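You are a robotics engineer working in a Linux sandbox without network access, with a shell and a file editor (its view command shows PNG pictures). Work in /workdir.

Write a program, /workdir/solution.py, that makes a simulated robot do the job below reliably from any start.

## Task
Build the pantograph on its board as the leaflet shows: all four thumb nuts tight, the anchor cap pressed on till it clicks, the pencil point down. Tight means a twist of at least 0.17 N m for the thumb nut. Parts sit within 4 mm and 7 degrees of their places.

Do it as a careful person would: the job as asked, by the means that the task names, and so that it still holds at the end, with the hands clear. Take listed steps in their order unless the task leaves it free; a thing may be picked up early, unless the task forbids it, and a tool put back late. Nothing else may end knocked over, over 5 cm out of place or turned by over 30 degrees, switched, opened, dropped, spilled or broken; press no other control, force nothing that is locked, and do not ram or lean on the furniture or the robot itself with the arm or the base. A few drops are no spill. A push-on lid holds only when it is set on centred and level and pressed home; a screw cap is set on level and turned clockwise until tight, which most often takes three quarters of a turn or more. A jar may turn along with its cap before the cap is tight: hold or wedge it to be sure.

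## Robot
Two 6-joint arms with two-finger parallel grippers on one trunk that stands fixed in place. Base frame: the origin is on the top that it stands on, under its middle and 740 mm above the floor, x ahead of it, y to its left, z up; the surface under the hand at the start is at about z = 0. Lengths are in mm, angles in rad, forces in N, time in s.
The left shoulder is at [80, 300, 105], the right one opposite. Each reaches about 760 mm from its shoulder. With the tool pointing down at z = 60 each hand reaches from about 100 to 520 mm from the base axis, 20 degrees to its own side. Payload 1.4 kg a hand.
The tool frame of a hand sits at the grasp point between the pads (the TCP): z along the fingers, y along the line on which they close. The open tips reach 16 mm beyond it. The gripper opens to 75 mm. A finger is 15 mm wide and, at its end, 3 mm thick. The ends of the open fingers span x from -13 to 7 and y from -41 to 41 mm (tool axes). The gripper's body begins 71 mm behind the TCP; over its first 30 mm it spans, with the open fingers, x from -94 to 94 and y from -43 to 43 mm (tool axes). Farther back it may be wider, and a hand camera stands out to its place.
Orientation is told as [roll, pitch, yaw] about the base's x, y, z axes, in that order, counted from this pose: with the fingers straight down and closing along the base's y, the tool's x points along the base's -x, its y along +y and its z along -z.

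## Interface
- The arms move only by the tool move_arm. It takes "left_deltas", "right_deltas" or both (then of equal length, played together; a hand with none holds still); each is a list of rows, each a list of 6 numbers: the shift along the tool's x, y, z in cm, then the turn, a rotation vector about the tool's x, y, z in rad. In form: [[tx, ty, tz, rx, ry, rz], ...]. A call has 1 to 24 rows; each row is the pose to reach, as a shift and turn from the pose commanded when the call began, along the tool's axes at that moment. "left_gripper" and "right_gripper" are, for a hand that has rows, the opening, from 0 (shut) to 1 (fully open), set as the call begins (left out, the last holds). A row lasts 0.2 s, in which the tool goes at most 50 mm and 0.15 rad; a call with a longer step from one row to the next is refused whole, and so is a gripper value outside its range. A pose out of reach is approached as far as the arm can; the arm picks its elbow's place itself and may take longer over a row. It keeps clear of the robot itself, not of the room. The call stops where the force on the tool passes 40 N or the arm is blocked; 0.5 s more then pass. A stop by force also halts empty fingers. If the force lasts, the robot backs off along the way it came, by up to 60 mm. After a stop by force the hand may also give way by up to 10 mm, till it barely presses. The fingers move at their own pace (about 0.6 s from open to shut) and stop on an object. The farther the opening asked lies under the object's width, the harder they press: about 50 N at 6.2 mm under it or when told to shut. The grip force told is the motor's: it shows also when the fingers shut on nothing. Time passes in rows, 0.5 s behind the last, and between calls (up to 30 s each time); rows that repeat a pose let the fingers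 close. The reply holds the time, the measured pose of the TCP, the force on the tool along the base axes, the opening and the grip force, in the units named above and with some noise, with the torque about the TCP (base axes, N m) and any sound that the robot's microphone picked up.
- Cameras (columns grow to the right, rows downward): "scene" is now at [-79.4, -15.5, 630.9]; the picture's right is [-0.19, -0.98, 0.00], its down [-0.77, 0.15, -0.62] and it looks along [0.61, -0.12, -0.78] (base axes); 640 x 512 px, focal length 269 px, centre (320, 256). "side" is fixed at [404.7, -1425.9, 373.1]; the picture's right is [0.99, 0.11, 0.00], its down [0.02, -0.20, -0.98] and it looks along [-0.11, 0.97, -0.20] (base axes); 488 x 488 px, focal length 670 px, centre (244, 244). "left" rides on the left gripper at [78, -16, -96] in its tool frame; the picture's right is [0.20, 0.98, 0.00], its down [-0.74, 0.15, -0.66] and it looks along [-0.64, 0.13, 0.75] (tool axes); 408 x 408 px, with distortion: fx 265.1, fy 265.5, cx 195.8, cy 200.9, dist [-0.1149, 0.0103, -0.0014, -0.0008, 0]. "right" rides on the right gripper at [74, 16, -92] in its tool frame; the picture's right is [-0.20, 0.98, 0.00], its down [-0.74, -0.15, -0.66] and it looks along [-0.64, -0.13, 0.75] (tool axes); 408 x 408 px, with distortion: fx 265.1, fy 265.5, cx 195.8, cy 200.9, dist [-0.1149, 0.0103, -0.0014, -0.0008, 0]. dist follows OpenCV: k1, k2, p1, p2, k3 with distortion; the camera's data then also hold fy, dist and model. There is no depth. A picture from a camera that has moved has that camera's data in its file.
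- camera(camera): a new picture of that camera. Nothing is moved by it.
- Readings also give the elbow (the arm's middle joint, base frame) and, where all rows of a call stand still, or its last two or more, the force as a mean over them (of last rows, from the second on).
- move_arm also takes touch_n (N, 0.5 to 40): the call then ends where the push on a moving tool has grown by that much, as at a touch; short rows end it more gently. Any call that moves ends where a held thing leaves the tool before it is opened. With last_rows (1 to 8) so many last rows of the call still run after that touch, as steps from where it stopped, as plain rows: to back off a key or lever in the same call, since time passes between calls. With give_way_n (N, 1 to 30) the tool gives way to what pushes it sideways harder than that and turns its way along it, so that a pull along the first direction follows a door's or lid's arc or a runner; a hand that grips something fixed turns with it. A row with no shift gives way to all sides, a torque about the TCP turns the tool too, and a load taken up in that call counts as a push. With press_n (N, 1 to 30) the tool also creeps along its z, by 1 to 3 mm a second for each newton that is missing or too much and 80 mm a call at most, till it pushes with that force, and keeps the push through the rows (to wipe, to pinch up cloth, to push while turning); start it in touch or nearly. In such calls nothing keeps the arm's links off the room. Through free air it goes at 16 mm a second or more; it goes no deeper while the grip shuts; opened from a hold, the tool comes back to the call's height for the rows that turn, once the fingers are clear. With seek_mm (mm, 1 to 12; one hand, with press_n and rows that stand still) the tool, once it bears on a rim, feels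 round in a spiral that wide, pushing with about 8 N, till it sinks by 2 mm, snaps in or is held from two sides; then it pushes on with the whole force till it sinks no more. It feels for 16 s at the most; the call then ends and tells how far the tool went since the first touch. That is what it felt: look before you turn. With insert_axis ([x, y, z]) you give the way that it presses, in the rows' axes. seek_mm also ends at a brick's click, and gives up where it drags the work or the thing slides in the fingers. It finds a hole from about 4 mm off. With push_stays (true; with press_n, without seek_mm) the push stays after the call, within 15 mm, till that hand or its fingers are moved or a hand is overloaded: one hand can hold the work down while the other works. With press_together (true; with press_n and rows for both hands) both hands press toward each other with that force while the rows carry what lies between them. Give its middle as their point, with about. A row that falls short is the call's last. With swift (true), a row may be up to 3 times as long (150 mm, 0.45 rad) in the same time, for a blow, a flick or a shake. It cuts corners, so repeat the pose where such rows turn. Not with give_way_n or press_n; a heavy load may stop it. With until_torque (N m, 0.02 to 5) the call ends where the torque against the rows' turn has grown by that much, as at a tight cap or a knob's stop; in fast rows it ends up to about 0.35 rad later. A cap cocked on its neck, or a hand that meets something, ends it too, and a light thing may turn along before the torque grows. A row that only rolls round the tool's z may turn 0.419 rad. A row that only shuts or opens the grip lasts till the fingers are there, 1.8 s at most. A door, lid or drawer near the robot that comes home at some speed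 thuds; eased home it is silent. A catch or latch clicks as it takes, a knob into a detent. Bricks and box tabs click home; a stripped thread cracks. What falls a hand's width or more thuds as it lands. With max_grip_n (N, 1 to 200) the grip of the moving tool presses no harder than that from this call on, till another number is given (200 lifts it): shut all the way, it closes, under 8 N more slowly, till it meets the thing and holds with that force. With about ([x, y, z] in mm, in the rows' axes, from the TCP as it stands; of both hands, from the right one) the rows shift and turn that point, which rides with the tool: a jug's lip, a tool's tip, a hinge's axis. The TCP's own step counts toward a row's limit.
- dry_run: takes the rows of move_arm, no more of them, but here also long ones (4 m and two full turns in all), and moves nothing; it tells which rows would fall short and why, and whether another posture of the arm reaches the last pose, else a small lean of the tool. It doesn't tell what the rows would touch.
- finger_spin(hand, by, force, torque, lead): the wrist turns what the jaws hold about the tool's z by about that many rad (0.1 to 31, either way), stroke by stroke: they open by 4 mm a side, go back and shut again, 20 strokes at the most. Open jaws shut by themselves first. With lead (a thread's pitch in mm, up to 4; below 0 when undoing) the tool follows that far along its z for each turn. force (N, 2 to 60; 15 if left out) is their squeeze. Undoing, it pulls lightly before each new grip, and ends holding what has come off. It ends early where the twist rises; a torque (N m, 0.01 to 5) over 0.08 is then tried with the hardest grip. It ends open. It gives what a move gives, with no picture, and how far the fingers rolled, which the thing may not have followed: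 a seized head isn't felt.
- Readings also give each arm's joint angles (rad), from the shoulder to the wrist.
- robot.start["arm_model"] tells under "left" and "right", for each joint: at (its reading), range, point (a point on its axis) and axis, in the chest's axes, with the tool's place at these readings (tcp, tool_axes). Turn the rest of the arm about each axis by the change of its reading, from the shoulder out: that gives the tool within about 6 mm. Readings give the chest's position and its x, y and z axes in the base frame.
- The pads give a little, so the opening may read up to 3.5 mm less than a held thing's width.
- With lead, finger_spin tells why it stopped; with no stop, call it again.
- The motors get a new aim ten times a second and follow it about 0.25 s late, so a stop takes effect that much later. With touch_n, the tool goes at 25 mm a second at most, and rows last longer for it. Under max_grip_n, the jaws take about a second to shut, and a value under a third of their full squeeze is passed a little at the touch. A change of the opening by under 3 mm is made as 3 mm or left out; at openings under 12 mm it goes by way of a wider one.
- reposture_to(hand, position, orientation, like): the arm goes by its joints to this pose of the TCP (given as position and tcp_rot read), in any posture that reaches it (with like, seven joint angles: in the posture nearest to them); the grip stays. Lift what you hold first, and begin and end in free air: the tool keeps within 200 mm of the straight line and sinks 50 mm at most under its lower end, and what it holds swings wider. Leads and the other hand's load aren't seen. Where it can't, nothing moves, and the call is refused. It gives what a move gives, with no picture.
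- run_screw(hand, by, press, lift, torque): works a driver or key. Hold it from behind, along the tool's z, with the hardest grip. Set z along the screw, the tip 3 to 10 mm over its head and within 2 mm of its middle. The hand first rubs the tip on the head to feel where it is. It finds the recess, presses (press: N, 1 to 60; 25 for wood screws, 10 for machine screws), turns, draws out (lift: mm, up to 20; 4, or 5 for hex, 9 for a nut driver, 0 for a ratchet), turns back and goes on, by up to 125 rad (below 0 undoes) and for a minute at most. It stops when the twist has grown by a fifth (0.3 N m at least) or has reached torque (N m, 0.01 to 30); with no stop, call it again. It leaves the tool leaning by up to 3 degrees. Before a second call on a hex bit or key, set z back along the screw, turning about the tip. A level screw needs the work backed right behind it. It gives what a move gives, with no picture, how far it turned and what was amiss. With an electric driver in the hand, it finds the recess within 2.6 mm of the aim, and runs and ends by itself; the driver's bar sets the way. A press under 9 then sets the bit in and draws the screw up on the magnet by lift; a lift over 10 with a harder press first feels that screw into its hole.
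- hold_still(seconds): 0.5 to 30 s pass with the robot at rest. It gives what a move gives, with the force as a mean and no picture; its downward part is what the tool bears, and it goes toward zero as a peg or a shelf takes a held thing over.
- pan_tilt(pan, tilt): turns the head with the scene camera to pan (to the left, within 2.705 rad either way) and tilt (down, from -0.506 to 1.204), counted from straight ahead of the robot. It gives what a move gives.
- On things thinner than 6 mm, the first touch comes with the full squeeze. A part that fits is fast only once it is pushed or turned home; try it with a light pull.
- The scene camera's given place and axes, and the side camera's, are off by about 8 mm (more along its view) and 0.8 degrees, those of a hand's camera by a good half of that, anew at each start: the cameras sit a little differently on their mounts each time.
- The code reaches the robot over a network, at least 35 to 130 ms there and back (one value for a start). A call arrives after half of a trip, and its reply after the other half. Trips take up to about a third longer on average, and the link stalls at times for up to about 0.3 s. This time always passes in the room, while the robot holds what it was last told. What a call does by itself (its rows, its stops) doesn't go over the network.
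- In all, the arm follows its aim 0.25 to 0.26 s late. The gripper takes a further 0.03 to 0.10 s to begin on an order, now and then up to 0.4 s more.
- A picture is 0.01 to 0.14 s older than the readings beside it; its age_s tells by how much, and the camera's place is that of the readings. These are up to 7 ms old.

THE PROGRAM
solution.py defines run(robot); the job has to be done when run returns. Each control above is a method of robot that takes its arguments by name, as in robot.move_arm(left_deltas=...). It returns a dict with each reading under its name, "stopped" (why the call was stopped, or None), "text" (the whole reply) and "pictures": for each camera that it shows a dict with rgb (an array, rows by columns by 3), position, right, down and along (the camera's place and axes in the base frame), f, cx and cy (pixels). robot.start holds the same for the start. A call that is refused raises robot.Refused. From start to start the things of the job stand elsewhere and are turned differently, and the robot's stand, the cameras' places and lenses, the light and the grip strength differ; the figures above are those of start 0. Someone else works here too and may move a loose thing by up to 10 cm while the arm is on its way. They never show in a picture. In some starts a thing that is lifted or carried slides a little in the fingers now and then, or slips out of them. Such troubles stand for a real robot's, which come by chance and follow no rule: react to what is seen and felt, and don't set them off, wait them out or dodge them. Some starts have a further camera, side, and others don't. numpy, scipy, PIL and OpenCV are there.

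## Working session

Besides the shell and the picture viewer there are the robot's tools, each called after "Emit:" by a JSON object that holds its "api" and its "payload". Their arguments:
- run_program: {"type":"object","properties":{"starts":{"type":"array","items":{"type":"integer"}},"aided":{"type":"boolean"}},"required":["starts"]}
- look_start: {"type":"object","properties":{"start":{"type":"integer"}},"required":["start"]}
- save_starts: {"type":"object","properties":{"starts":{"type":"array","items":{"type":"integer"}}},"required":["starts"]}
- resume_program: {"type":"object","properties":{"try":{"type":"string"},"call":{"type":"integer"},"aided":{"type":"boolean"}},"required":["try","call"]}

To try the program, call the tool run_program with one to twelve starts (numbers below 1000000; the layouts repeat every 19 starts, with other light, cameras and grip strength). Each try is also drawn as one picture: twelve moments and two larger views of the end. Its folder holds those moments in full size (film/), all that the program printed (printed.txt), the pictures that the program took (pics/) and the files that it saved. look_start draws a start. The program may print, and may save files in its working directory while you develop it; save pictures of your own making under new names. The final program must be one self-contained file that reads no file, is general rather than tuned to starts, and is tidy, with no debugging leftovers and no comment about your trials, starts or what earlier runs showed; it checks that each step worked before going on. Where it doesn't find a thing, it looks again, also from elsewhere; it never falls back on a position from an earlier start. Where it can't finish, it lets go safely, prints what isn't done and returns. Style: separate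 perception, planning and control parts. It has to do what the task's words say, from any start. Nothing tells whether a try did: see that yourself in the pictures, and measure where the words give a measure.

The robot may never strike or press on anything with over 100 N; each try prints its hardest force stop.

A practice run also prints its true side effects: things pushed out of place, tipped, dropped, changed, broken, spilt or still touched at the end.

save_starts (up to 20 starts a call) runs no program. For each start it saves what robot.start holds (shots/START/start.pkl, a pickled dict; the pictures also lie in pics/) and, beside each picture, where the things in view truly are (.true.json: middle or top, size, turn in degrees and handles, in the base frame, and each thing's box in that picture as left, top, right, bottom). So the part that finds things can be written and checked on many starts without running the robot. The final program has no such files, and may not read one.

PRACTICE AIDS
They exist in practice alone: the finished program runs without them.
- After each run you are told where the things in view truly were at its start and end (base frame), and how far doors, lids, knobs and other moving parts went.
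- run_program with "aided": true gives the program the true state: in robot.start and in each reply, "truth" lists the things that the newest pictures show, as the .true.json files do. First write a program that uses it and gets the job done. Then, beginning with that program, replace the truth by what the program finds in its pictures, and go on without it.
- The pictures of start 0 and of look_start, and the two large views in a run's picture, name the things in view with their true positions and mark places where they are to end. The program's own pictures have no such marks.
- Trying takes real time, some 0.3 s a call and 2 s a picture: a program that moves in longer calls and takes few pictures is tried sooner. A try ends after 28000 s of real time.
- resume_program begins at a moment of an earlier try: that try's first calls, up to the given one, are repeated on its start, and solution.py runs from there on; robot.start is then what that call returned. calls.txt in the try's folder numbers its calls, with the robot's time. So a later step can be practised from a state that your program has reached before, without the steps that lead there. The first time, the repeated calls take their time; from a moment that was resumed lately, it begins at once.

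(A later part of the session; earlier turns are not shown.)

```bash
cd /workdir; cat src/e_finding.py
```

```text
# ======================================================================================================
# Perception: the height of things, and finding them by their colours
# ======================================================================================================

class Terrain:
    """The height of all that stands on the table, but for some bodies, on a grid."""
    CORNER, CELL, SHAPE = np.array([-300.0, -900.0]), 1.5, np.array([760, 1200])
    REACHES = (1.5, 4.5, 9.0, 18.0)
    DEPTHS = {'pine pocket': 5.0, 'walnut pocket': BOARD_TOP - POCKET_FLOOR}

    def __init__(self, world, spared=()):
        self.heights = np.zeros(self.SHAPE, np.float32)
        for body in world.bodies:
            if body.known and body not in spared and not any(body.rides_on(arm) for arm in world.arms.values()):
                for solid in body.solids:
                    self.add(solid, world.pose(body))
        sizes = [2 * round(reach / self.CELL) + 1 for reach in self.REACHES]
        self.widened = [cv2.dilate(self.heights, cv2.getStructuringElement(cv2.MORPH_ELLIPSE, (size, size))).ravel()
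                        for size in sizes]

    def add(self, solid, pose):
        depth = self.DEPTHS.get(MATERIALS[solid.material])
        corners = (carry(pose, solid.vertices)[:, :2] - self.CORNER) / self.CELL
        low, high = np.clip([corners.min(0), corners.max(0) + 2], 0, self.SHAPE).astype(int)
        if (solid.flat and not depth) or (high <= low).any():
            return
        inside = np.zeros(high - low, np.uint8)
        cv2.fillConvexPoly(inside, cv2.convexHull(((corners - low)[:, ::-1] * 8).round().astype(np.int32)), 1, shift=3)
        cells = np.argwhere(inside) + low
        planes = solid.planes @ inverse(pose)
        planes = planes[planes[:, 2] > 0.1]
        tops = (-((cells * self.CELL + self.CORNER) @ planes[:, :2].T + planes[:, 3]) / planes[:, 2]).min(1)
        self.heights[tuple(cells.T)] = tops - depth if depth else np.maximum(self.heights[tuple(cells.T)], tops)

    def cells(self, points):
        rows, columns = (((points[..., k] - self.CORNER[k]) / self.CELL + 0.5).astype(np.int32).clip(0, self.SHAPE[k] - 1)
                         for k in (0, 1))
        return rows * int(self.SHAPE[1]) + columns

    def under(self, points):
        return self.heights.ravel()[self.cells(points)]

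    def gap(self, poses, points, enough):
        """For each pose, about how near these points that ride with it come to anything, up to enough."""
        gaps = []
        for batch in np.array_split(poses.astype(np.float32), len(poses) // 200 + 1):
            placed = (batch[:, :3, :3] @ points.T.astype(np.float32) + batch[:, :3, 3:]).transpose(0, 2, 1)
            cells = self.cells(placed)
            gaps.append(np.min([np.maximum((placed[..., 2] - widened[cells]).min(1), inner)
                                for inner, widened in zip((-np.inf,) + self.REACHES, self.widened) if inner < enough], 0))
        return np.minimum(np.concatenate(gaps), enough)


# The tones that the materials have from above, against the table, and how much they vary. Sheen makes them
# lighter and paler at once.
COLOURS = {'table': ((-0.1, 0, 0), (0.3, 0.035, 0.045)), 'paper': ((0.4, 0, 0), (0.2, 0.035, 0.045)),
           'walnut': ((-0.55, 0.275, 0.23), (0.22, 0.04, 0.055)), 'pine': ((-0.1, 0.125, 0.22), (0.32, 0.028, 0.05)),
           'beech': ((-0.25, 0.215, 0.29), (0.3, 0.034, 0.045)), 'brass': ((-0.65, 0.27, 0.78), (0.4, 0.09, 0.2)),
           'black': ((-1.35, 0.08, 0.09), (0.33, 0.09, 0.13)), 'red': ((-0.9, 0.78, 0.15), (0.37, 0.18, 0.15)),
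           'blue': ((-0.6, -0.45, -0.35), (0.4, 0.18, 0.13))}
WHITENING = np.linalg.cholesky(np.linalg.inv([[1, -0.35, -0.3], [-0.35, 1, 0.65], [-0.3, 0.65, 1]]))
LOOK_ALIKES = {'red': ['ring'], 'black': ['walnut pocket', 'gripper']}


class Colours:
    """Tells for each pixel of a view how much it looks like each material, from -0.5 to 1."""

    def __init__(self, view):
        self.view, world = view, view.world
        self.blocked = view.hidden | view.cover([body for body in world.bodies if body.known and body.name in
                                                 ('stand', 'leaflet')], 2) | self.arms()
        tones = view.tones - self.grey()
        self.distances = {name: self.distance(tones - mean, sigma) for name, (mean, sigma) in COLOURS.items()}

    def distance(self, difference, sigma):
        """How unlike a material the pixels are. A channel that is clipped may truly be as much brighter as suits it."""
        misfit, axes = difference / sigma @ WHITENING, TONE_OF_RGB.T / sigma @ WHITENING
        some = self.view.clipped.any(-1)
        least, free, more = misfit[some], self.view.clipped[some], np.zeros((some.sum(), 3))
        for k in [0, 1, 2] * 6:
            more[:, k] = np.maximum(more[:, k] - (least + more @ axes) @ axes[k] / (axes[k] @ axes[k]), 0) * free[:, k]
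        misfit[some] += more @ axes
        return np.square(misfit).sum(-1) / 2 + np.log(sigma).sum()

    def arms(self):
        view, mask = self.view, np.zeros(self.view.image.shape[:2], np.uint8)
        for hand, arm in view.world.arms.items():
            if not view.camera.rides_on(arm):
                balls = [(*place_of(pose), radius) for pose, radius in zip(links(hand, arm.joints), (45, 42, 55, 50, 50))]
                balls += [(*carry(arm.tool(), (0, 0, -95)), 105), (*carry(arm.tool(), (0, 0, 0)), 48)]
                for ball in np.vstack([np.linspace(a, b, 10) for a, b in zip(balls, balls[1:])]):
                    point = carry(inverse(view.world.pose(view.camera)), ball[:3])
                    if point[2] > max(ball[3], 0.4 * np.linalg.norm(point)):
                        radius = view.focal[0] * ball[3] * np.linalg.norm(point) ** 0.5 / point[2] ** 1.5
                        cv2.circle(mask, view.project(point).round().astype(int).tolist(), int(radius), 1, -1)
        return mask > 0

    def grey(self):
        """The tone that the table has in this picture, judged from the surfaces that are known."""
        view = self.view
        pixels = np.argwhere(~self.blocked[::8, ::8]) * 8
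        rays = view.rays(pixels[:, ::-1].astype(float))
        depth, _, material = view.cast(rays, view.placed())
        x, y, _ = carry(view.world.pose(view.camera), rays * depth[:, None]).T
        far = 450 if all(body.known for body in view.world.bodies if 'board' in body.name) else 165
        names = np.array(MATERIALS)[material]
        sure = np.isin(names, ('walnut', 'pine')) | ((names == 'table') & (x > 0) & (x < far) & (np.abs(y) < 420))
        if sure.sum() < 20:
            names[:], sure[:] = 'table', True
        index = tuple(pixels[sure].T)
        greys, true = view.tones[index] - [COLOURS[name][0] for name in names[sure]], ~view.clipped[index].any(-1)
        return np.r_[np.median(greys[:, 0]), np.median(greys[true | (true.sum() < 10), 1:], 0)]

    def evidence(self, *names):
        own, other = (np.min([distance for name, distance in self.distances.items() if (name in names) == wanted], 0)
                      for wanted in (True, False))
        return np.where(self.blocked, 0, np.clip((other - own) / 1.5, -0.5, 1)).astype(np.float32)

    def unexplained(self, part):
        """The evidence for each of a part's colours, less what other known things account for."""
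        others, found = [body for body in self.view.world.bodies if body.known and body is not part], {}
        for colour in part.kind.colours:
            alike = [MATERIALS.index(name) for name in [colour] + LOOK_ALIKES.get(colour, [])]
            evidence = self.evidence(colour)
            unsure = {'brass': self.view.glare, 'beech': self.view.clipped.any(-1)}.get(colour, False)
            evidence[unsure & (evidence < 0)] = 0
            found[colour] = np.where(self.view.cover(others, 2, alike), np.minimum(evidence, -0.1), evidence)
        return found


def likeness(view, evidence, part, pose):
    """How well the part, in a pose from the camera, covers its colours in the view and nothing else: 1 at best, and
    not a number where the view cannot tell."""
    reach = 2 * int(6 * view.focal[0] / max(np.linalg.norm(place_of(pose)), 100)) + 1
    whole, scores = view.silhouette([(solid, pose) for solid in part.solids], 0), []
    if whole.sum() < 8:
        return np.nan
    rays = view.rays(np.argwhere(whole)[:, ::-1].astype(float))
    depth, _, material = view.cast(rays, [(part, pose)])
    free = view.cast(rays, view.placed(but=part))[0] > depth - 3
    for colour, image in evidence.items():
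        own, mask = material == MATERIALS.index(colour), np.zeros(whole.shape, np.uint8)
        mask[whole] = own
        values = image[whole][own & free]
        if np.count_nonzero(values) > max(8, 0.3 * own.sum()):
            close = image[cv2.dilate(mask, np.ones((reach, reach))) > 0]
            scores.append(values.sum() / max(np.maximum(close, 0).sum(), np.abs(values).sum()))
    return np.mean(scores) if scores else np.nan


def end_patches(part):
    """Spots on a bar near its two ends, and spots beyond them."""
    half = part.solids[0].vertices[:, 0].max()
    return np.array([ring(5, BAR_THICKNESS, 8, (side * (half + beyond), 0)) for beyond in (-35, 30) for side in (-1, 1)])


def ends_seen(view, evidence, part, pose):
    """Tells bars apart by their length: for each end patch, 1 if the view agrees, -1 if not, 0 if it cannot tell."""
    if not part.kind.is_bar:
        return np.ones(4)
    pixels = view.project(carry(pose, end_patches(part)))
    wood = np.max(list(evidence.values()), 0)[view.index(pixels)] * view.inside(pixels)
    there, absent = wood.mean(1) > 0.4, wood.mean(1) < np.array([-0.25, -0.25, 0, 0])
    return np.where((wood != 0).all(1), (1 * there - absent) * [1, 1, -1, -1], 0)


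def plausibility(view, evidence, part, pose):
    """The likeness, less for a bar whose ends are not seen, and none for one of the wrong length."""
    ends = ends_seen(view, evidence, part, pose)
    return likeness(view, evidence, part, pose) * (0.6 + 0.1 * ends.sum()) * (ends.min() >= 0)


def face_seen(view, nut, pose):
    """Tells a nut's faces apart: the flat one is evenly lit, the one with the collar is not. From -1 to 1 as the view
    disagrees or agrees with the pose; 0 if it cannot tell."""
    facing = unit(place_of(inverse(pose)) - nut.kind.middle)[2]
    points = np.vstack([ring(radius, NUT_HEIGHT if facing > 0 else NUT_COLLAR - 1.5) for radius in range(5, 10)])
    spots, others = carry(pose, points), view.placed(but=nut)
    pixels = view.project(spots)
    free = view.shows(pixels) & (view.cast(unit(spots), others)[0] > np.linalg.norm(spots, axis=1) - 1)
    if abs(facing) < 0.5 or free.mean() < 0.95 or view.glare[view.index(pixels)].mean() > 0.3:
        return 0.0
    soft = cv2.GaussianBlur(view.tones[..., 0], (0, 0), 0.8)
    lightness = cv2.remap(soft, pixels[None].astype(np.float32), None, cv2.INTER_LINEAR)[0]
    smooth = np.c_[points[:, :2], np.ones(len(points)), np.hypot(*points[:, :2].T)]
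    unevenness = np.std(lightness - smooth @ np.linalg.lstsq(smooth, lightness, rcond=None)[0])
    return -np.sign(facing) * np.clip(np.log(unevenness / 0.05 + 1e-3), -1, 1)


def sightings(view, evidence, footprint, height, yaws, cell, count):
    """Lays the evidence flat at a height and gives the best (score, pose) matches of a convex footprint in it."""
    grid = np.stack([*np.meshgrid(np.arange(-40, 660, cell), np.arange(-620, 700, cell), indexing='ij')], -1)
    points = carry(inverse(view.world.pose(view.camera)) @ shift(0, 0, height), np.pad(grid, ((0, 0), (0, 0), (0, 1))))
    pixels = np.where(points[..., 2:] > 0.3 * np.linalg.norm(points, axis=-1, keepdims=True), view.project(points), -9)
    flat = cv2.remap(evidence, pixels.astype(np.float32), None, cv2.INTER_LINEAR)
    rim = int(np.ceil(9 / cell))
    half = int(np.linalg.norm(footprint[:, :2], axis=1).max() / cell) + rim + 3
    scores = []
    for yaw in yaws:
        shape = np.zeros((2 * half + 1,) * 2, np.uint8)
        corners = (carry(turn(Z * yaw), footprint)[:, 1::-1] / cell + half) * 8
        cv2.fillConvexPoly(shape, cv2.convexHull(corners.round().astype(np.int32)), 1, shift=3)
        inner, outer = (cv2.dilate(shape, cv2.getStructuringElement(cv2.MORPH_ELLIPSE, (2 * k + 1,) * 2)) for k in (1, 1 + rim))
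        inside, around = (cv2.filter2D(image, -1, mask / mask.sum(), borderType=cv2.BORDER_CONSTANT)
                          for image, mask in ((flat, shape), (np.maximum(flat, 0), outer - inner)))
        scores.append(inside - 0.8 * around)
    reachable = np.min([apart(grid, arm_base(hand)) for hand in HANDS], 0) < 560
    score, which, found = np.where(reachable, np.max(scores, 0), -1), np.argmax(scores, 0), []
    for _ in range(count):
        best = np.unravel_index(score.argmax(), score.shape)
        pose = shift(*grid[best], height) @ turn(Z * yaws[which[best]])
        found.append((score[best], pose))
        score[(np.abs((grid - grid[best]) @ pose[:2, :2]) < np.maximum(0.8 * np.ptp(footprint[:, :2], axis=0), 20)).all(-1)] = -1
    return found


def part_sightings(view, evidence, part, count):
    """The (score, pose) pairs of where a view shows something like the part; each lies on the ray to its middle."""
    kind = part.kind
    footprint = carry(kind.lying(turn(Y * kind.rests[0] * DEG)), kind.solids[0].vertices)
    long = np.ptp(footprint[:, 0]) > 40
    found = sightings(view, np.max(list(evidence.values()), 0), footprint * [1, 0.9, 1] if long else footprint * 0.8,
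                      25, np.arange(0, 180, 4 if long else 180) * DEG, 2.5, count)
    return [(score, pose) for score, pose in found if score > (0.12 if long else 0.2)]


def attitudes(kind, yaw):
    """The ways that a part may lie, the usual ones first, each with whether that is a flat and steady one."""
    if kind.is_bar:
        return [(turn(Z * (yaw + half)), steady) for steady in (True, False) for half in (0, np.pi)[:3 - kind.turns]]
    if 0 not in kind.rests:
        return [(turn(Z * (yaw + half)) @ turn(Y * 90 * DEG), steady) for steady in (True, False) for half in (0, np.pi)]
    ways = [(turn(Y * tilt * DEG) @ turn(Z * yaw * DEG), True) for tilt in kind.rests if tilt != 90
            for yaw in ((0, 20, 40) if kind.turns else (0,))]
    leaning = [(90, 12, True), (25, 6, False), (52, 8, False), (120, 8, False)]
    return ways + [(turn(Z * 2 * np.pi * k / count) @ turn(Y * tilt * DEG), steady)
                   for tilt, count, steady in leaning for k in range(count)]


def resting_poses(terrain, kind, eye, sighting, attitude):
    """The poses with this attitude, borne by the terrain, whose middle lies on the ray from the eye to a sighting.
    A bar that fits nowhere is taken to lie where it fits best."""
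    lying, ray, ways = kind.lying(attitude), place_of(sighting) - eye, []
    least_borne, most_blocked = (0.04, 0.03) if kind.is_bar else (0.3, 0.45)
    around = terrain.under(place_of(sighting) + np.vstack([ring(radius, 0) for radius in range(0, 49, 8)]))
    for level in np.unique(around[around < 60].round()):
        x, y, _ = eye + ray * (level + carry(lying, kind.middle)[2] - eye[2]) / ray[2]
        pose = shift(x, y, level) @ lying
        skin = carry(pose, kind.skin)
        heights = terrain.under(skin) - level
        borne, blocked = np.mean(np.abs(heights[skin[:, 2] < level + 1.5]) < 1.5), np.mean(heights > 1.5)
        ways.append((max(least_borne - borne, blocked - most_blocked), pose))
    ways.sort(key=lambda way: way[0])
    return [pose for rank, (misfit, pose) in enumerate(ways) if misfit < 0 or (kind.is_bar and ways[0][0] >= 0 and rank < 2)]


def sliding(pose, distance, angle, lift=0.02, tilt=1e-4, point=(0, 0, 0)):
    """The covariance, in a body's own axes, of its moving about on a level top."""
    axes = adjoint(shift(*point) @ inverse(pose) @ shift(*place_of(pose)))
    return axes @ spread(distance, distance, lift, tilt, tilt, angle) @ axes.T


class Guess:
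    """A way that a part may lie, with its pose counted from a nearby body, and how well views bear it out."""

    def __init__(self, world, part, near, pose, steady):
        self.part, self.near, self.steady, self.scores, self.ends = part, near, steady, [], np.zeros(4)
        self.first = self.pose = inverse(world.pose(near)) @ pose
        self.covariance = self.doubt(pose)

    def doubt(self, pose):
        kind = self.part.kind
        return sliding(pose, *((5, 0.05) if kind.is_bar else (3, 0.25)),
                       *((0.4, 0.005) if self.steady else (4, 0.1) if kind.is_bar else (2, 0.2)), kind.middle)

    @property
    def score(self):
        standing = self.part.kind.is_pivot and tilt_of(self.first) < 0.1
        lifted = abs(carry(self.pose, self.part.kind.middle)[2] - carry(self.first, self.part.kind.middle)[2])
        return (np.mean(self.scores) + self.steady * (0.06 - 0.02 * np.clip(lifted - 1.5, 0, 5)) + 0.06 * standing
                - 0.5 * (self.ends.min() < 0))

    def test(self, view, evidence):
        """Fits the guess to one more view and scores its outline and its colours; False if it is not in view."""
        frame, covariance = view.pose_of(self.near), self.covariance + spread(*[0.6] * 3, *[0.005] * 3)
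        fit = track(view, self.part, frame @ self.pose, covariance)
        if fit.information is None:
            return False
        self.pose = inverse(frame) @ fit.pose
        self.covariance = np.linalg.inv(np.linalg.inv(covariance) + 0.5 * fit.information)
        self.ends += ends_seen(view, evidence, self.part, fit.pose)
        self.scores.append(0.5 * (fit.quality + np.nan_to_num(likeness(view, evidence, self.part, fit.pose), nan=0.4)))
        if self.part.name == 'thumb nut':
            self.scores[-1] += 0.15 * min(face_seen(view, self.part, fit.pose), 0)
        self.dev = getattr(self, 'dev', []) + [(round(fit.quality, 2), round(float(2 * self.scores[-1] - fit.quality), 2))]  # DEV
        return True

    def settled(self):
        """The fitted pose; for a steady one, with the height and the tilt that it must have."""
        if not self.steady:
            return self.pose
        before, after = (carry(pose, self.part.kind.middle) for pose in (self.first, self.pose))
        return shift(*(after - before)[:2]) @ about(before, turn(Z * yaw_of(self.pose @ inverse(self.first)))) @ self.first
```

```bash
cd /workdir; cat src/f_bench.py
```

```text
# ======================================================================================================
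# Perception: keeping track of the things on the table
# ======================================================================================================

PART_NAMES = ('pencil', 'socket bar', 'plain long bar', *['short bar'] * 2, 'tracer pivot', *['black pivot'] * 3,
              *['thumb nut'] * 4, 'anchor cap')
FACING_ROBOT = np.arange(-130, -49, 4) * DEG


class Bench:
    """The robot's two hands and all that it knows of the table. seated holds the parts that are built in, and
    astray tells that a board is no longer where it is thought to be."""

    def __init__(self, robot):
        self.robot, self.world = robot, World()
        add = self.world.add
        self.hands = [Hand(robot, self.world, name) for name in HANDS]
        for hand, other in zip(self.hands, self.hands[::-1]):
            hand.other = other
        self.head = add('head', [], None, np.eye(4))
        self.head_camera = add('camera', [], self.head, np.eye(4), spread(6, 6, 11, 0.01, 0.01, 0.01))
        self.stand, self.leaflet = add('stand', stand_solids(), None, np.eye(4)), add('leaflet', leaflet_solids())
        self.board = add('pantograph board', board_solids())
        self.rack, self.tray = add('bar board', rack_solids()), add('pivot board', tray_solids())
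        self.boards = [self.board, self.rack, self.tray]
        self.parts = [add(name, KINDS[name].solids) for name in PART_NAMES]
        self.seated, self.astray, self.view = [], False, None

    def pose(self, body):
        return self.world.pose(body)

    def middle(self, part):
        return carry(self.pose(part), part.kind.middle)

    def loose(self):
        return [part for part in self.parts if part not in self.seated and all(part is not hand.held for hand in self.hands)]

    def board_near(self, place):
        return min(self.boards, key=lambda board: apart(place_of(board.pose), place))

    def forget(self, body):
        self.world.put(body, None, None, np.zeros((6, 6)))

    def unsettle(self, body, distance, angle):
        self.world.doubt(body, sliding(self.pose(body), distance, angle))

    def lay(self, part, pose, covariance):
        """Starts the estimate of a loose part, counted from the board that it lies on, if any."""
        under = [board for board in self.boards
                 if (np.abs(place_of(inverse(self.pose(board)) @ pose)) < board.solids[0].vertices.max(0))[:2].all()]
        parent = under[0] if under else None
        self.world.put(part, parent, inverse(self.pose(parent)) @ pose, covariance)

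    def gripped(self, hand, part, grip):
        """The part is now between the jaws, which have centred it and laid their faces against it."""
        world = self.world
        world.hand_over(part, hand.model)
        hand.held = part
        say('in hand', twist_of(part.pose @ grip) * [1, 1, 1, 1e3, 1e3, 1e3])  # DEV
        axes = adjoint(grip @ shift(0, 0, 8))
        world.doubt(part, axes @ spread(0.4, 2, 0.3, 0.04, 0.01, 0.04) @ axes.T)
        world.doubt(part, spread(0, 0, 0, 0, 0, 0.2 * part.kind.is_pivot))
        trust = np.diag([0, 1 / 0.2 ** 2, 0, 1 / 0.006 ** 2, 0, part.kind.is_bar / 0.006 ** 2])
        back = np.linalg.inv(axes)
        world.fuse(hand.model, part, inverse(grip), back.T @ trust @ back, np.zeros((6, 6)))

    # Measuring things that are about where they are thought to be

    def fit(self, body, extra=0.0, whole=False):
        """Fits a body to the newest view; extra is more doubt about its pose."""
        pose, matrix = self.world.between(self.view.camera, body)
        covariance = matrix @ self.world.covariance @ matrix.T + extra
        fit = track(self.view, body, pose, covariance, whole)
        log_fit(self.view, body, pose, covariance, fit)  # DEV
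        return fit

    def measure(self, body, extra=None, least=0.0):
        """Takes a good fit into the estimate. Where the body is not where it should be, tries with extra doubt."""
        fit, camera = self.fit(body), self.view.camera
        if extra is not None and fit.expected > 12 and fit.quality < 0.7:
            first, second = self.fit(body, whole=True), self.fit(body, extra, whole=True)
            if second.quality > max(first.quality + 0.2, 0.72) and second.support > first.support + 6:
                say('MOVED', body.name, twist_of(inverse(first.pose) @ second.pose) * [1, 1, 1, 1e3, 1e3, 1e3])  # DEV
                self.world.doubt(body, extra)
                self.world.fuse(camera, body, second.seen, second.information, spread(*[0.5] * 3, *[0.003] * 3))
                fit = self.fit(body)
        if fit.good and fit.quality > least:
            floor = spread(*[0.05] * 3, *[2e-4] * 3) if body in self.boards else spread(*[0.2] * 3, *[0.005] * 3)
            self.world.fuse(camera, body, fit.seen, fit.information, floor)
        return fit

    def look(self, hand, part=None, extra=None):
        """Takes a picture with the hand's camera, measures the boards and what is built, and gives the part's fit."""
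        reply = self.robot.camera(camera=hand.name)
        hand.listen(reply)
        view = self.view = View(self.world, hand.camera, reply['pictures'][hand.name])
        if hand.held is None and hand.width > 12 and hand.finger_looks < 6:
            hand.finger_looks += 1
            for finger in hand.fingers:
                self.measure(finger)
            view.mask_fingers()

        def distance(body):
            return np.linalg.norm(place_of(view.pose_of(body)))

        for board in sorted(self.boards, key=distance):
            if distance(board) < 420:
                self.follow_board(board)
        for other in self.seated:
            if other is not part and distance(other) < 240:
                self.measure(other)
        fit = part and self.measure(part, extra)
        log_look(self, hand)  # DEV
        return fit

    def follow_board(self, board):
        for distance, angle in ((6, 0.04), (20, 0.08)):
            fit = self.measure(board, sliding(self.pose(board), distance, angle))
            if fit.expected < 50 or fit.quality > 0.25:
                return
        if not self.astray:
            self.astray = True
            raise Setback(f'the {board.name} is no longer where it was')

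    # Finding things

    def survey(self, pan=0.0):
        """Takes a picture from the head, and finds in it the boards and parts that are not where they were."""
        self.robot.pan_tilt(pan=pan, tilt=1.0)
        picture = self.robot.camera(camera='scene')['pictures']['scene']
        self.head.pose = camera_pose(picture)
        self.view = View(self.world, self.head_camera, picture)
        self.find_boards()
        if all(board.known for board in self.boards):
            self.find_parts()
        log_look(self, None)  # DEV

    def find_boards(self):
        view, lost = self.view, [board for board in self.boards if not (board.known and self.measure(board).good)]
        if not lost:
            return
        colours = Colours(view)

        def matches(board, woods, top, count):
            found = sightings(view, colours.evidence(*woods), board.solids[0].vertices, top, FACING_ROBOT, 6, count)
            return [pose @ shift(0, 0, -top) for score, pose in found if score > 0.25]

        walnut, pine = matches(self.board, ['walnut'], BOARD_TOP, 1), matches(self.rack, ['pine', 'beech'], PINE_TOP, 2)
        if self.rack.known:
            pine.sort(key=lambda pose: apart(place_of(pose), place_of(self.rack.pose)))
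        else:
            beech, back = colours.evidence('beech'), inverse(self.pose(view.camera))
            pine.sort(key=lambda pose: -beech[view.silhouette([(self.rack.solids[0], back @ pose)], 0)].mean())
        for board, pose in [*zip([self.board], walnut), *zip([self.rack, self.tray], pine if len(pine) == 2 else [])]:
            if board in lost:
                self.world.put(board, None, pose, sliding(pose, 7, 0.04))
                self.measure(board)
        if self.board.known and not self.leaflet.known:
            pose = self.board.pose @ shift(25, 160, 0)
            self.world.put(self.leaflet, None, pose, spread(40, 22, 0.1, 1e-3, 1e-3, 0.06))
            fit = max((self.fit(self.leaflet) for _ in range(4)), key=lambda fit: fit.support)
            self.leaflet.pose = self.pose(view.camera) @ fit.pose if fit.quality > 0.3 else pose

    def find_parts(self, but=None):
        """Forgets the loose parts that the newest view does not show in their places, and seeks those that are lost."""
        colours, loose = Colours(self.view), [part for part in self.loose() if part is not but]
        terrain = Terrain(self.world, loose)
        for part in loose:
            if part.known and plausibility(self.view, colours.unexplained(part), part, self.view.pose_of(part)) < 0.1:
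                self.forget(part)
        for part in loose:
            if not part.known:
                self.find(part, colours.unexplained(part), terrain)

    def find(self, part, evidence, terrain):
        """Lays a part where it best fits the newest view, lying in its usual way; a place far from its board counts less."""
        def score(pose):
            return plausibility(self.view, evidence, part, inverse(self.pose(self.view.camera)) @ pose)

        poses = [pose for _, sighting in part_sightings(self.view, evidence, part, 3)
                 for pose, _ in self.ways_to_lie(terrain, part, sighting, 2 if part.name == 'socket bar' else 1)]
        ways = [(np.nan_to_num(score(pose)) * np.interp(apart(place_of(pose), self.home(part)), (350, 600), (1, 0.15)), pose)
                for pose in poses]
        ways += [(max(0.3, 3 * np.nan_to_num(score(pose), nan=1)), pose) for pose in self.in_tube(part)]
        best, pose = max(ways, key=lambda way: way[0], default=(0, None))
        say('found', part.name, '%.2f' % best, pose is not None and (place_of(pose), tilt_of(pose) / DEG))  # DEV
        if best > 0.15:
            self.lay(part, pose, sliding(pose, 4, 0.05))

    def home(self, part):
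        return place_of((self.rack if part.kind.is_bar else self.tray).pose)

    def shows(self, part, least=0.2):
        """Whether the newest view has the part's colours where the part should be, or cannot tell."""
        return not likeness(self.view, Colours(self.view).unexplained(part), part, self.view.pose_of(part)) < least

    def in_tube(self, part):
        return [self.pose(self.tray) @ shift(*TUBE_SITE, TUBE_FLOOR)] if part.name == 'pencil' else []

    def ways_to_lie(self, terrain, part, sighting, most=None):
        eye = place_of(self.pose(self.view.camera))
        return [(pose, steady) for attitude, steady in attitudes(part.kind, yaw_of(sighting))[:most]
                for pose in resting_poses(terrain, part.kind, eye, sighting, attitude)]

    def sight(self, part, place):
        """Where the newest view shows something like the part, as near to a place as may be."""
        found = part_sightings(self.view, Colours(self.view).unexplained(part), part, 4)
        return max(found, key=lambda pair: pair[0] - apart(place_of(pair[1]), place) / 80, default=(0, None))[1]

    def guesses(self, part, sighting):
        """The ways that the part may lie at a sighting."""
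        near = self.board_near(place_of(sighting))
        ways = self.ways_to_lie(Terrain(self.world, self.loose()), part, sighting)
        ways += [(pose, False) for pose in self.in_tube(part) if apart(place_of(pose), place_of(sighting)) < 70]
        self.lay(part, sighting, sliding(sighting, 4, 0.05))
        return [Guess(self.world, part, near, pose, steady) for pose, steady in ways]

    def weed(self, guesses, count):
        """Tests guesses against the newest view and keeps the best."""
        evidence = Colours(self.view).unexplained(guesses[0].part) if guesses else None
        return sorted((guess for guess in guesses if guess.test(self.view, evidence)), key=lambda guess: -guess.score)[:count]

    def adopt(self, guess):
        """Takes a guess for the truth; another part that was thought to be there is not."""
        part, pose = guess.part, self.pose(guess.near) @ guess.settled()
        self.lay(part, pose, guess.doubt(pose))
        self.measure(part, least=0.7)
        for other in self.loose():
            if other is not part and other.known and apart(self.middle(other), self.middle(part)) < 17:
                self.forget(other)
```

```bash
cd /workdir; cat src/g_planning.py
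```

```text
# ======================================================================================================
# Planning: keeping clear
# ======================================================================================================

OPEN_WIDTH, TIP = 75.0, 16.0
PLAY_TO_GRIP, PUSHING_WIDTH = 14.0, 12.0
WORK_MARGIN = 0.04
STEEPEST = 58 * DEG
HOUSING_SKIN = skin_of(housing_solids(), 12)
HOUSING_EDGES = np.vstack([solid.edges[:, 0] for solid in housing_solids()])
FINGER_SKIN = np.vstack([skin_of([solid], step) for solid, step in zip(finger_solids(1), (4, 6, 10))])
FINGER_SKIN[FINGER_SKIN[:, 2] > 0, 2] *= TIP / FINGER[0, 0, 2]


def gripper_points(*widths):
    return np.vstack([(FINGER_SKIN + Y * width / 2) * [1, side, 1] for width in widths for side in (1, -1)] + [HOUSING_SKIN])


def clear_of_robot(tools, slack=0.0):
    """For each pose, whether the gripper's housing and the wrist keep away from the mast and the arms' feet."""
    housing, wrist = (np.einsum('nij,kj->nki', tools[:, :3, :3], points) + tools[:, None, :3, 3]
                      for points in (HOUSING_EDGES, [LINKS[5]]))
    posts = [((-10, 0), 72, 128)] + [(arm_base(hand), 90, 153) for hand in HANDS]
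    return np.all([np.minimum(apart(housing, post).min(1) - near, apart(wrist, post)[:, 0] - far) > -slack
                   for post, near, far in posts], 0)


def strain(hand, tools, headroom=0.0):
    """How awkward it is for the arm to work at poses and up to headroom over them; infinite where it cannot."""
    low, high = (hand.model.joints_roughly(shift(0, 0, up) @ tools) for up in (0, headroom))
    margin, tilt = np.minimum(joint_margin(low), joint_margin(high)), np.arccos(np.clip(-tools[:, 2, 2], -1, 1))
    cost = (0.1 / np.clip(margin, WORK_MARGIN, 0.3) + 0.15 * low[:, 5] ** 2 + 4 * np.maximum(low[:, 1] - 0.8, 0)
            + 2.5 * tilt + 15 * np.maximum(tilt - 32 * DEG, 0))
    return np.where((margin > WORK_MARGIN) & (tilt < STEEPEST) & clear_of_robot(tools), cost, np.inf)


def route(hand, goal, width, lowest):
    """Joint readings for a way to the goal: straight up, across at the lowest clear height, straight down. Near the
    mast or the arm's foot the way across may have to bulge outward."""
    terrain, start = Terrain(hand.world), hand.tool
    points = gripper_points(hand.width, width)
    if hand.held:
        points = np.vstack([points, carry(hand.held.pose, hand.held.kind.skin)])
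    best = -np.inf, None
    for radius, height in itertools.product((0, 230), np.arange(max(min(start[2, 3], goal[2, 3]), lowest), 230, 12)):
        ends = [shift(0, 0, max(height - pose[2, 3], 0)) @ pose for pose in (start, goal)]
        try:
            up, down = hand.line(ends[0]), hand.line(ends[1], goal)[::-1] + hand.line(goal, goal)
            across = [hand.nearest(outward(hand, pose, radius)) for pose in ends] + down[:1]
        except Setback:
            continue
        tools = np.array([hand.model.tool(joints) for a, b in zip(up[-1:] + across, across)
                          for joints in np.linspace(a, b, int(np.abs(b - a).max() / 0.025) + 2)])
        gap = min(terrain.gap(tools, points, 18).min(), 18 if clear_of_robot(tools, 8).all() else 5)
        if gap >= min(18, 8 + 0.15 * np.linalg.norm(place_of(goal) - place_of(start)) + 20 * np.abs(up[-1] - down[0]).max()):
            return up, across, down
        best = max(best, (gap, (up, across, down)), key=lambda pair: pair[0])
    if best[0] < 4:
        raise Setback(f'no clear way for the {hand.name} hand')
    return best[1]


def outward(hand, pose, radius):
    """The pose, moved out to this distance from the mast and from the arm's foot if it is nearer."""
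    for post in (-60 * X, arm_base(hand.name)):
        ray = (place_of(pose) - post) * [1, 1, 0]
        pose = shift(*unit(ray) * max(radius - np.linalg.norm(ray), 0)) @ pose
    return pose


def leaning_out(hand, place, lean):
    """The turn that points a tool at a place away from the arm's foot, which lets it reach farther."""
    return turn(unit(np.cross(place - arm_base(hand.name), Z)) * lean)


def viewpoints(bench, place, distance, hands):
    """A hand, and two poses of its tool from which its camera sees a place from different sides. They are not the same
    each time."""
    terrain, yaws, best = Terrain(bench.world), np.arange(24) * 15 * DEG, (np.inf, None, None)
    for hand in hands:
        ways = [(lean * DEG, farther) for lean in (0, 10, 20, 32, 44, -14, -28) for farther in (0, 25, 50)]
        tools = np.array([shift(*place) @ leaning_out(hand, place, lean) @ turn(Z * yaw) @ DOWN
                          @ shift(25, 0, -distance - farther) for yaw in yaws for lean, farther in ways])
        clear = terrain.gap(shift(0, 0, -8) @ tools, gripper_points(OPEN_WIDTH), 18) >= 18
        costs = np.where(clear, strain(hand, tools), np.inf).reshape(len(yaws), -1) + [farther / 40 for _, farther in ways]
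        tools, costs = tools.reshape(len(yaws), -1, 4, 4)[range(len(yaws)), costs.argmin(1)], costs.min(1)
        costs += 0.6 * RANDOM.random(len(yaws))
        pairs = costs + costs[:, None] + 6 * np.maximum(90 * DEG - np.abs(wrap(yaws - yaws[:, None])), 0) + hand.parked
        if pairs.min() < best[0]:
            pair = tools[list(np.unravel_index(pairs.argmin(), pairs.shape))]
            best = pairs.min(), hand, sorted(pair, key=lambda tool: abs(hand.model.joints_roughly(tool)[5] - hand.joints[5]))
    if best[1] is None:
        raise Setback('a place cannot be looked at')
    return best[1:]


# ======================================================================================================
# Planning: which hand takes a part, with which grip, and where it sets the part down in between
# ======================================================================================================

RELAY = 5.0
PRESSING_REACH = 350.0
PUSH_LENGTHS = np.arange(0, 161, 10)
STOPS = [(x, y) for x in (115, 145) for y in (-90, -30, 30, 90)]


@functools.lru_cache(None)
def grips_of(kind):
    """The tool's poses in the part's axes with which it can be held, and what speaks against each."""
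    grips = []
    if kind.is_bar:
        for (rank, x), depth, half, lean in itertools.product(enumerate(kind.zone), (6.0, 2.5), (0, np.pi)[:3 - kind.turns],
                                                              np.arange(-30, 31, 10) * DEG):
            back = shift(0, 0, (depth - 7 * abs(np.sin(lean))) / np.cos(lean) - TIP)
            grips.append((shift(x, 0, BAR_THICKNESS / 2) @ turn(Z * half) @ turn(Y * lean) @ DOWN @ back,
                          0.3 * rank + 0.4 * (6 - depth)))
    else:
        low, high = kind.zone
        lying = carry(kind.lying(turn(Y * 90 * DEG)), kind.middle)[2]
        for lean in np.arange(-174, 181, 6) * DEG if high else np.arange(-90, 91, 6) * DEG:
            sin, cos = abs(np.sin(lean)), np.cos(lean)
            height = low + 6.5 * sin if cos > -0.01 else high - 6.5 * sin
            beyond = min(5 * sin, lying - 1.6 - 6.5 * abs(cos)) if sin > 0.7 else 4 * sin
            azimuths = (0, 15, 30, 45) if kind.turns and sin < 0.51 else (0, 30) if kind.turns else (0,)
            for azimuth, aside in itertools.product(azimuths, (0, 4.5, -4) if high and sin > 0.4 else (0,)):
                grips.append((turn(Z * azimuth * DEG) @ shift(-np.sign(lean) * beyond, 0, height) @ turn(Y * lean) @ DOWN
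                              @ shift(aside, 0, -TIP), 0.7 * abs(aside)))
    return [np.array(column) for column in zip(*grips)]


def stances(hands, terrain, kind, grips, poses, headroom):
    """What it costs each hand to hold the part with each grip in each pose."""
    tools, points = poses[None] @ grips[:, None], gripper_points(kind.width + PLAY_TO_GRIP)
    costs = np.full((len(hands), *tools.shape[:2]), np.inf)
    fair = (-tools[..., 2, 2] > np.cos(STEEPEST)) & (np.abs(tools[..., 2, 1]) < (0.3 if kind.is_bar or kind.turns else 0.14))
    costs[:, fair] = [strain(hand, tools[fair], headroom) for hand in hands]
    fair = np.isfinite(costs).any(0)
    if fair.any():
        touching, raised = terrain.gap(tools[fair], points, 1.5), terrain.gap(shift(0, 0, 7) @ tools[fair], points, 9)
        costs[:, fair] += np.where(touching > -0.5, 5 * np.maximum(1.2 - touching, 0) + 0.35 * (9 - raised), np.inf)
    return costs


def stops_for(terrain, kind):
    """Free places between the arms for the part. For each, the poses that it may be let go in, their cost, and the
    poses in which it then lies."""
    if kind.is_bar:
        ways = [turn(Z * yaw * DEG) for yaw in range(0, 360 // kind.turns, 15)]
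    else:
        ways = [turn(Z * yaw * DEG) @ turn(Y * 90 * DEG) for yaw in range(0, 360, 45)] + [np.eye(4)] * (0 in kind.rests)
    slants = (0,) if kind.is_bar or 0 not in kind.rests else (0, 9, -9, 18, -18)
    for way in ways:
        poses = np.array([kind.lying(way @ equal @ turn(Y * slant * DEG)) for slant in slants for equal in kind.equals])
        costs = np.repeat([0.4 * (slant / 9) ** 2 for slant in slants], len(kind.equals))
        free = [shift(*stop) for stop in STOPS if terrain.gap(shift(*stop, 19) @ poses[:1], kind.skin, 18)[0] >= 18]
        for place in free if kind.is_bar else [free[k] for k in RANDOM.permutation(len(free))[:3]]:
            yield place @ poses, costs, place @ poses[:len(kind.equals)]


def sweeps(costs):
    """For a round part's stances, through how many of its equal poses the hand can go on clockwise from each."""
    able = np.isfinite(costs)
    return np.cumprod([np.roll(able, step, -1) for step in range(able.shape[-1])], 0).sum(0) - 1


class Transfer:
    """A hand takes a part, seen in the pose source, with a grip and sets it down in the pose target."""

    def __init__(self, hand, grip, source, target, final):
        self.hand, self.grip, self.source, self.target, self.final = hand, grip, source, target, final


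def plan_transfer(bench, part, seat, noise):
    """The first of the transfers that bring the part to its seat most easily, or None if it cannot be taken as it
    lies; noise gives other ones a chance."""
    kind, hands, terrain = part.kind, bench.hands, Terrain(bench.world, [part])
    grips, against = grips_of(kind)
    sources, seats = bench.pose(part) @ kind.equals, seat.pose(bench) @ kind.equals
    taking = stances(hands, terrain, kind, grips, sources, lift_for(part) - 8) + against[:, None]
    taking += noise * RANDOM.random(taking.shape[:2])[..., None] + noise * RANDOM.random(taking.shape)
    if not np.isfinite(taking).any():
        return None
    seating = stances(hands, terrain, kind, grips, seats, seat.entry + 7)
    seating += 8 * np.maximum(np.arccos(np.clip(-grips[:, 2, 2], -1, 1)) - 15 * DEG, 0)[:, None]
    if part.name == 'thumb nut':
        seating += np.where(sweeps(seating) >= 4, 14 / np.maximum(sweeps(seating), 1), np.inf)
    if part.name == 'anchor cap':
        levers = np.array([apart(place_of(seats[0]), arm_base(hand.name)) for hand in hands])
        seating += 0.1 * np.maximum(levers - PRESSING_REACH, 0)[:, None, None]
    endings = [(seating, seats)]
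    if (taking.min(-1) + seating.min(-1)).min() > RELAY + 3:
        stops = [(stances(hands, terrain, kind, grips, poses, 12) + costs + RELAY, poses,
                  stances(hands, terrain, kind, grips, lying, 12).min(-1) + against)
                 for poses, costs, lying in stops_for(terrain, kind)]
        for _ in range(3):
            onward = np.min([costs.min(-1) for costs, _ in endings], 0)
            endings[1:] = [(costs + (again + onward).min(), poses) for costs, poses, again in stops]
    costs, poses = min(endings, key=lambda ending: (taking.min(-1) + ending[0].min(-1)).min())
    total = taking.min(-1) + costs.min(-1)
    if not np.isfinite(total.min()):
        return None
    hand, grip = np.unravel_index(total.argmin(), total.shape)
    say('PLAN', part.name, 'cost %.1f take %.1f' % (total.min(), taking[hand, grip].min()), 'direct %.1f' % (taking.min(-1) + seating.min(-1)).min(), hands[hand].name, 'final' if poses is seats else 'relay', 'grip', place_of(grips[grip]), 'lean %.0f' % (np.arctan2(-grips[grip][0, 2], -grips[grip][2, 2]) / DEG), 'q', *[hands[hand].model.joints_roughly(p @ grips[grip]) for p in (sources[taking[hand, grip].argmin()], poses[costs[hand, grip].argmin()])])  # DEV
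    return Transfer(hands[hand], grips[grip], sources[taking[hand, grip].argmin()], poses[costs[hand, grip].argmin()],
                    poses is seats)


def hardship(bench, part):
    """Of equal parts, those that are lost or lie close to an arm's foot are left for last."""
    return -min(*(apart(bench.middle(part), arm_base(hand)) for hand in HANDS), 170) if part.known else 0


def lift_for(part):
    return TUBE_TOP + 5 if part.name == 'pencil' else 20.0


def plan_stop(bench, hand, anyhow):
    """Where to set down what the hand holds, or None. With anyhow, it need not stay as it is set down."""
    kind, terrain = hand.held.kind, Terrain(bench.world)
    ways = [(poses, costs) for poses, costs, _ in stops_for(terrain, kind)]
    if anyhow:
        attitude = shift(*-place_of(bench.pose(hand.held))) @ bench.pose(hand.held)
        ways += [(np.array([shift(*stop) @ kind.lying(turn(Z * yaw * DEG) @ attitude) for yaw in range(0, 360, 30)]), 50)
                 for stop in STOPS]
    stops = [(stances([hand], terrain, kind, inverse(hand.held.pose)[None], poses, 12)[0, 0] + costs, poses)
             for poses, costs in ways]
    costs, poses = min(stops, key=lambda stop: stop[0].min(), default=(np.array([np.inf]), None))
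    return poses[costs.argmin()] if np.isfinite(costs.min()) else None


def push_ways(bench, terrain, part):
    """For each heading, the shifts of a part along it, and how bad a place each of them leaves it in."""
    middle, skin = bench.middle(part), carry(bench.pose(part), part.kind.skin)
    around = np.vstack([ring(18, 0), ring(30, 0)])
    for yaw in yaw_of(bench.board_near(middle).pose) + np.arange(24) * 15 * DEG:
        ways = np.outer(PUSH_LENGTHS, turn(Z * yaw)[:3, 0])
        ends = middle + ways
        sunk = np.mean(terrain.under(skin + ways[:, None]) > skin[:, 2] + 2.5, 1)
        free = (sunk < sunk[0] + 0.04) & (ends[:, 0] > 100) & (abs(ends[:, 1]) < max(abs(middle[1]) + 20, 400))
        reach = np.min([apart(ends, arm_base(hand)) for hand in HANDS], 0)
        crowded = np.mean(terrain.under(ends[:, None] + around) > skin[:, 2].min() + 4, 1)
        costs = PUSH_LENGTHS / 60 + 8 * crowded + 0.2 * np.maximum(np.abs(reach - 297) - 83, 0)
        yield yaw, ways, np.where(np.cumprod(free) & (PUSH_LENGTHS >= 30), costs, np.inf)


def plan_push(bench, part, noise):
    """For a part that cannot be taken where it lies: a hand, its opening, its tool's pose behind the part, and the way
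    along which it shoves the part to a freer place. The part lies against the edges of the half-open fingers, or else
    against the flat of the shut ones; they pass just over the table, or else topple it by its top."""
    terrain, middle = Terrain(bench.world, [part]), bench.middle(part)
    skin, plans = carry(bench.pose(part), part.kind.skin) - middle * [1, 1, 0], []
    pushers = [(np.pi, PUSHING_WIDTH, 0), (np.pi / 2, 0, 1.5), (-np.pi / 2, 0, 1.5)]
    low, top = max(skin[:, 2].min(), 0), skin[:, 2].max()
    heights = ([(low - 2, 0), (low + 3.5, 3)] if part.kind.is_bar else
               [(low + 6, 0), (top - 4, np.where(PUSH_LENGTHS > 40, np.inf, 5))])
    for (yaw, ways, outcome), hand in itertools.product(push_ways(bench, terrain, part), bench.hands):
        heading = turn(Z * yaw)
        for (spin, width, against), lean, (height, risk) in itertools.product(pushers, np.arange(-36, 25, 12) * DEG, heights):
            attitude = leaning_out(hand, middle, lean) @ turn(Z * (yaw + spin)) @ DOWN @ shift(0, 0, -TIP)
            overhang = max(-attitude[:3, 2] @ heading[:3, 0], 0) / -attitude[2, 2]
            behind = (skin @ heading[:3, 0] - overhang * np.maximum(skin[:, 2] - height, 0)).min() - 11
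            for aside in (0, 3, -3, 6, -6):
                start = shift(*middle[:2], height) @ shift(*carry(heading, (behind, aside, 0))) @ attitude
                plans.append((hand, width, start, ways, outcome + against + risk + 0.3 * abs(aside) + noise * RANDOM.random()))
    best = (np.inf,)
    for hand, width, start, ways, costs in sorted(plans, key=lambda plan: plan[-1].min()):
        if costs.min() >= best[0]:
            break
        tools = start + np.pad(ways[..., None], ((0, 0), (0, 1), (3, 0)))
        effort = np.maximum.accumulate(strain(hand, tools, 10))
        if (effort + costs).min() < best[0]:
            gaps = np.minimum.accumulate(terrain.gap(tools, gripper_points(width), 4.5))
            costs = np.where(gaps > 1, costs + effort + 0.5 * (4.5 - gaps), np.inf)
            best = min(best, (costs.min(), hand, width, start, ways[costs.argmin()]), key=lambda plan: plan[0])
    if not np.isfinite(best[0]):
        raise Setback(f'the {part.name} can be neither taken nor moved')
    say('PUSH', part.name, 'cost %.1f' % best[0], best[1].name, 'width', best[2], 'from', middle, 'tip', carry(best[3], Z * TIP) - middle * [1, 1, 0], 'z', best[3][:3, 2], 'by', best[4])  # DEV
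    return best[1:]


def sweep_of(bench, hand):
    """How far the hand can turn the round part that it holds, clockwise from where it is."""
    part = hand.held
    poses = np.array([about(bench.middle(part), equal) @ bench.pose(part) for equal in part.kind.equals])
    costs = stances([hand], Terrain(bench.world), part.kind, inverse(part.pose)[None], shift(0, 0, 2) @ poses, 0)
    costs[..., 0] = 0
    return max(sweeps(costs)[0, 0, 0], 1) * 2 * np.pi / len(poses)


def plan_stroke(bench, nut, pose):
    """The hand that can turn the nut best, its tool's pose at the start of a stroke, and the stroke's angle."""
    kind = nut.kind
    grips = np.array([shift(0, 0, 2.5) @ grip for grip, against in zip(*grips_of(kind))
                      if -grip[2, 2] > np.cos(32 * DEG) and not against])
    costs = stances(bench.hands, Terrain(bench.world, [nut]), kind, grips, pose @ kind.equals, 5)
    lengths = np.minimum(sweeps(costs), 13)
    parked = np.array([hand.parked for hand in bench.hands])[:, None, None]
    costs = np.where(lengths >= 2, 30 / np.maximum(lengths, 1) + costs.min(-1, keepdims=True) + 0.1 * costs + 0.5 * parked, np.inf)
    if not np.isfinite(costs.min()):
        raise Setback('no hand can turn a nut')
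    hand, grip, start = np.unravel_index(costs.argmin(), costs.shape)
    return bench.hands[hand], pose @ kind.equals[start] @ grips[grip], lengths[hand, grip, start] * 2 * np.pi / len(kind.equals)
```

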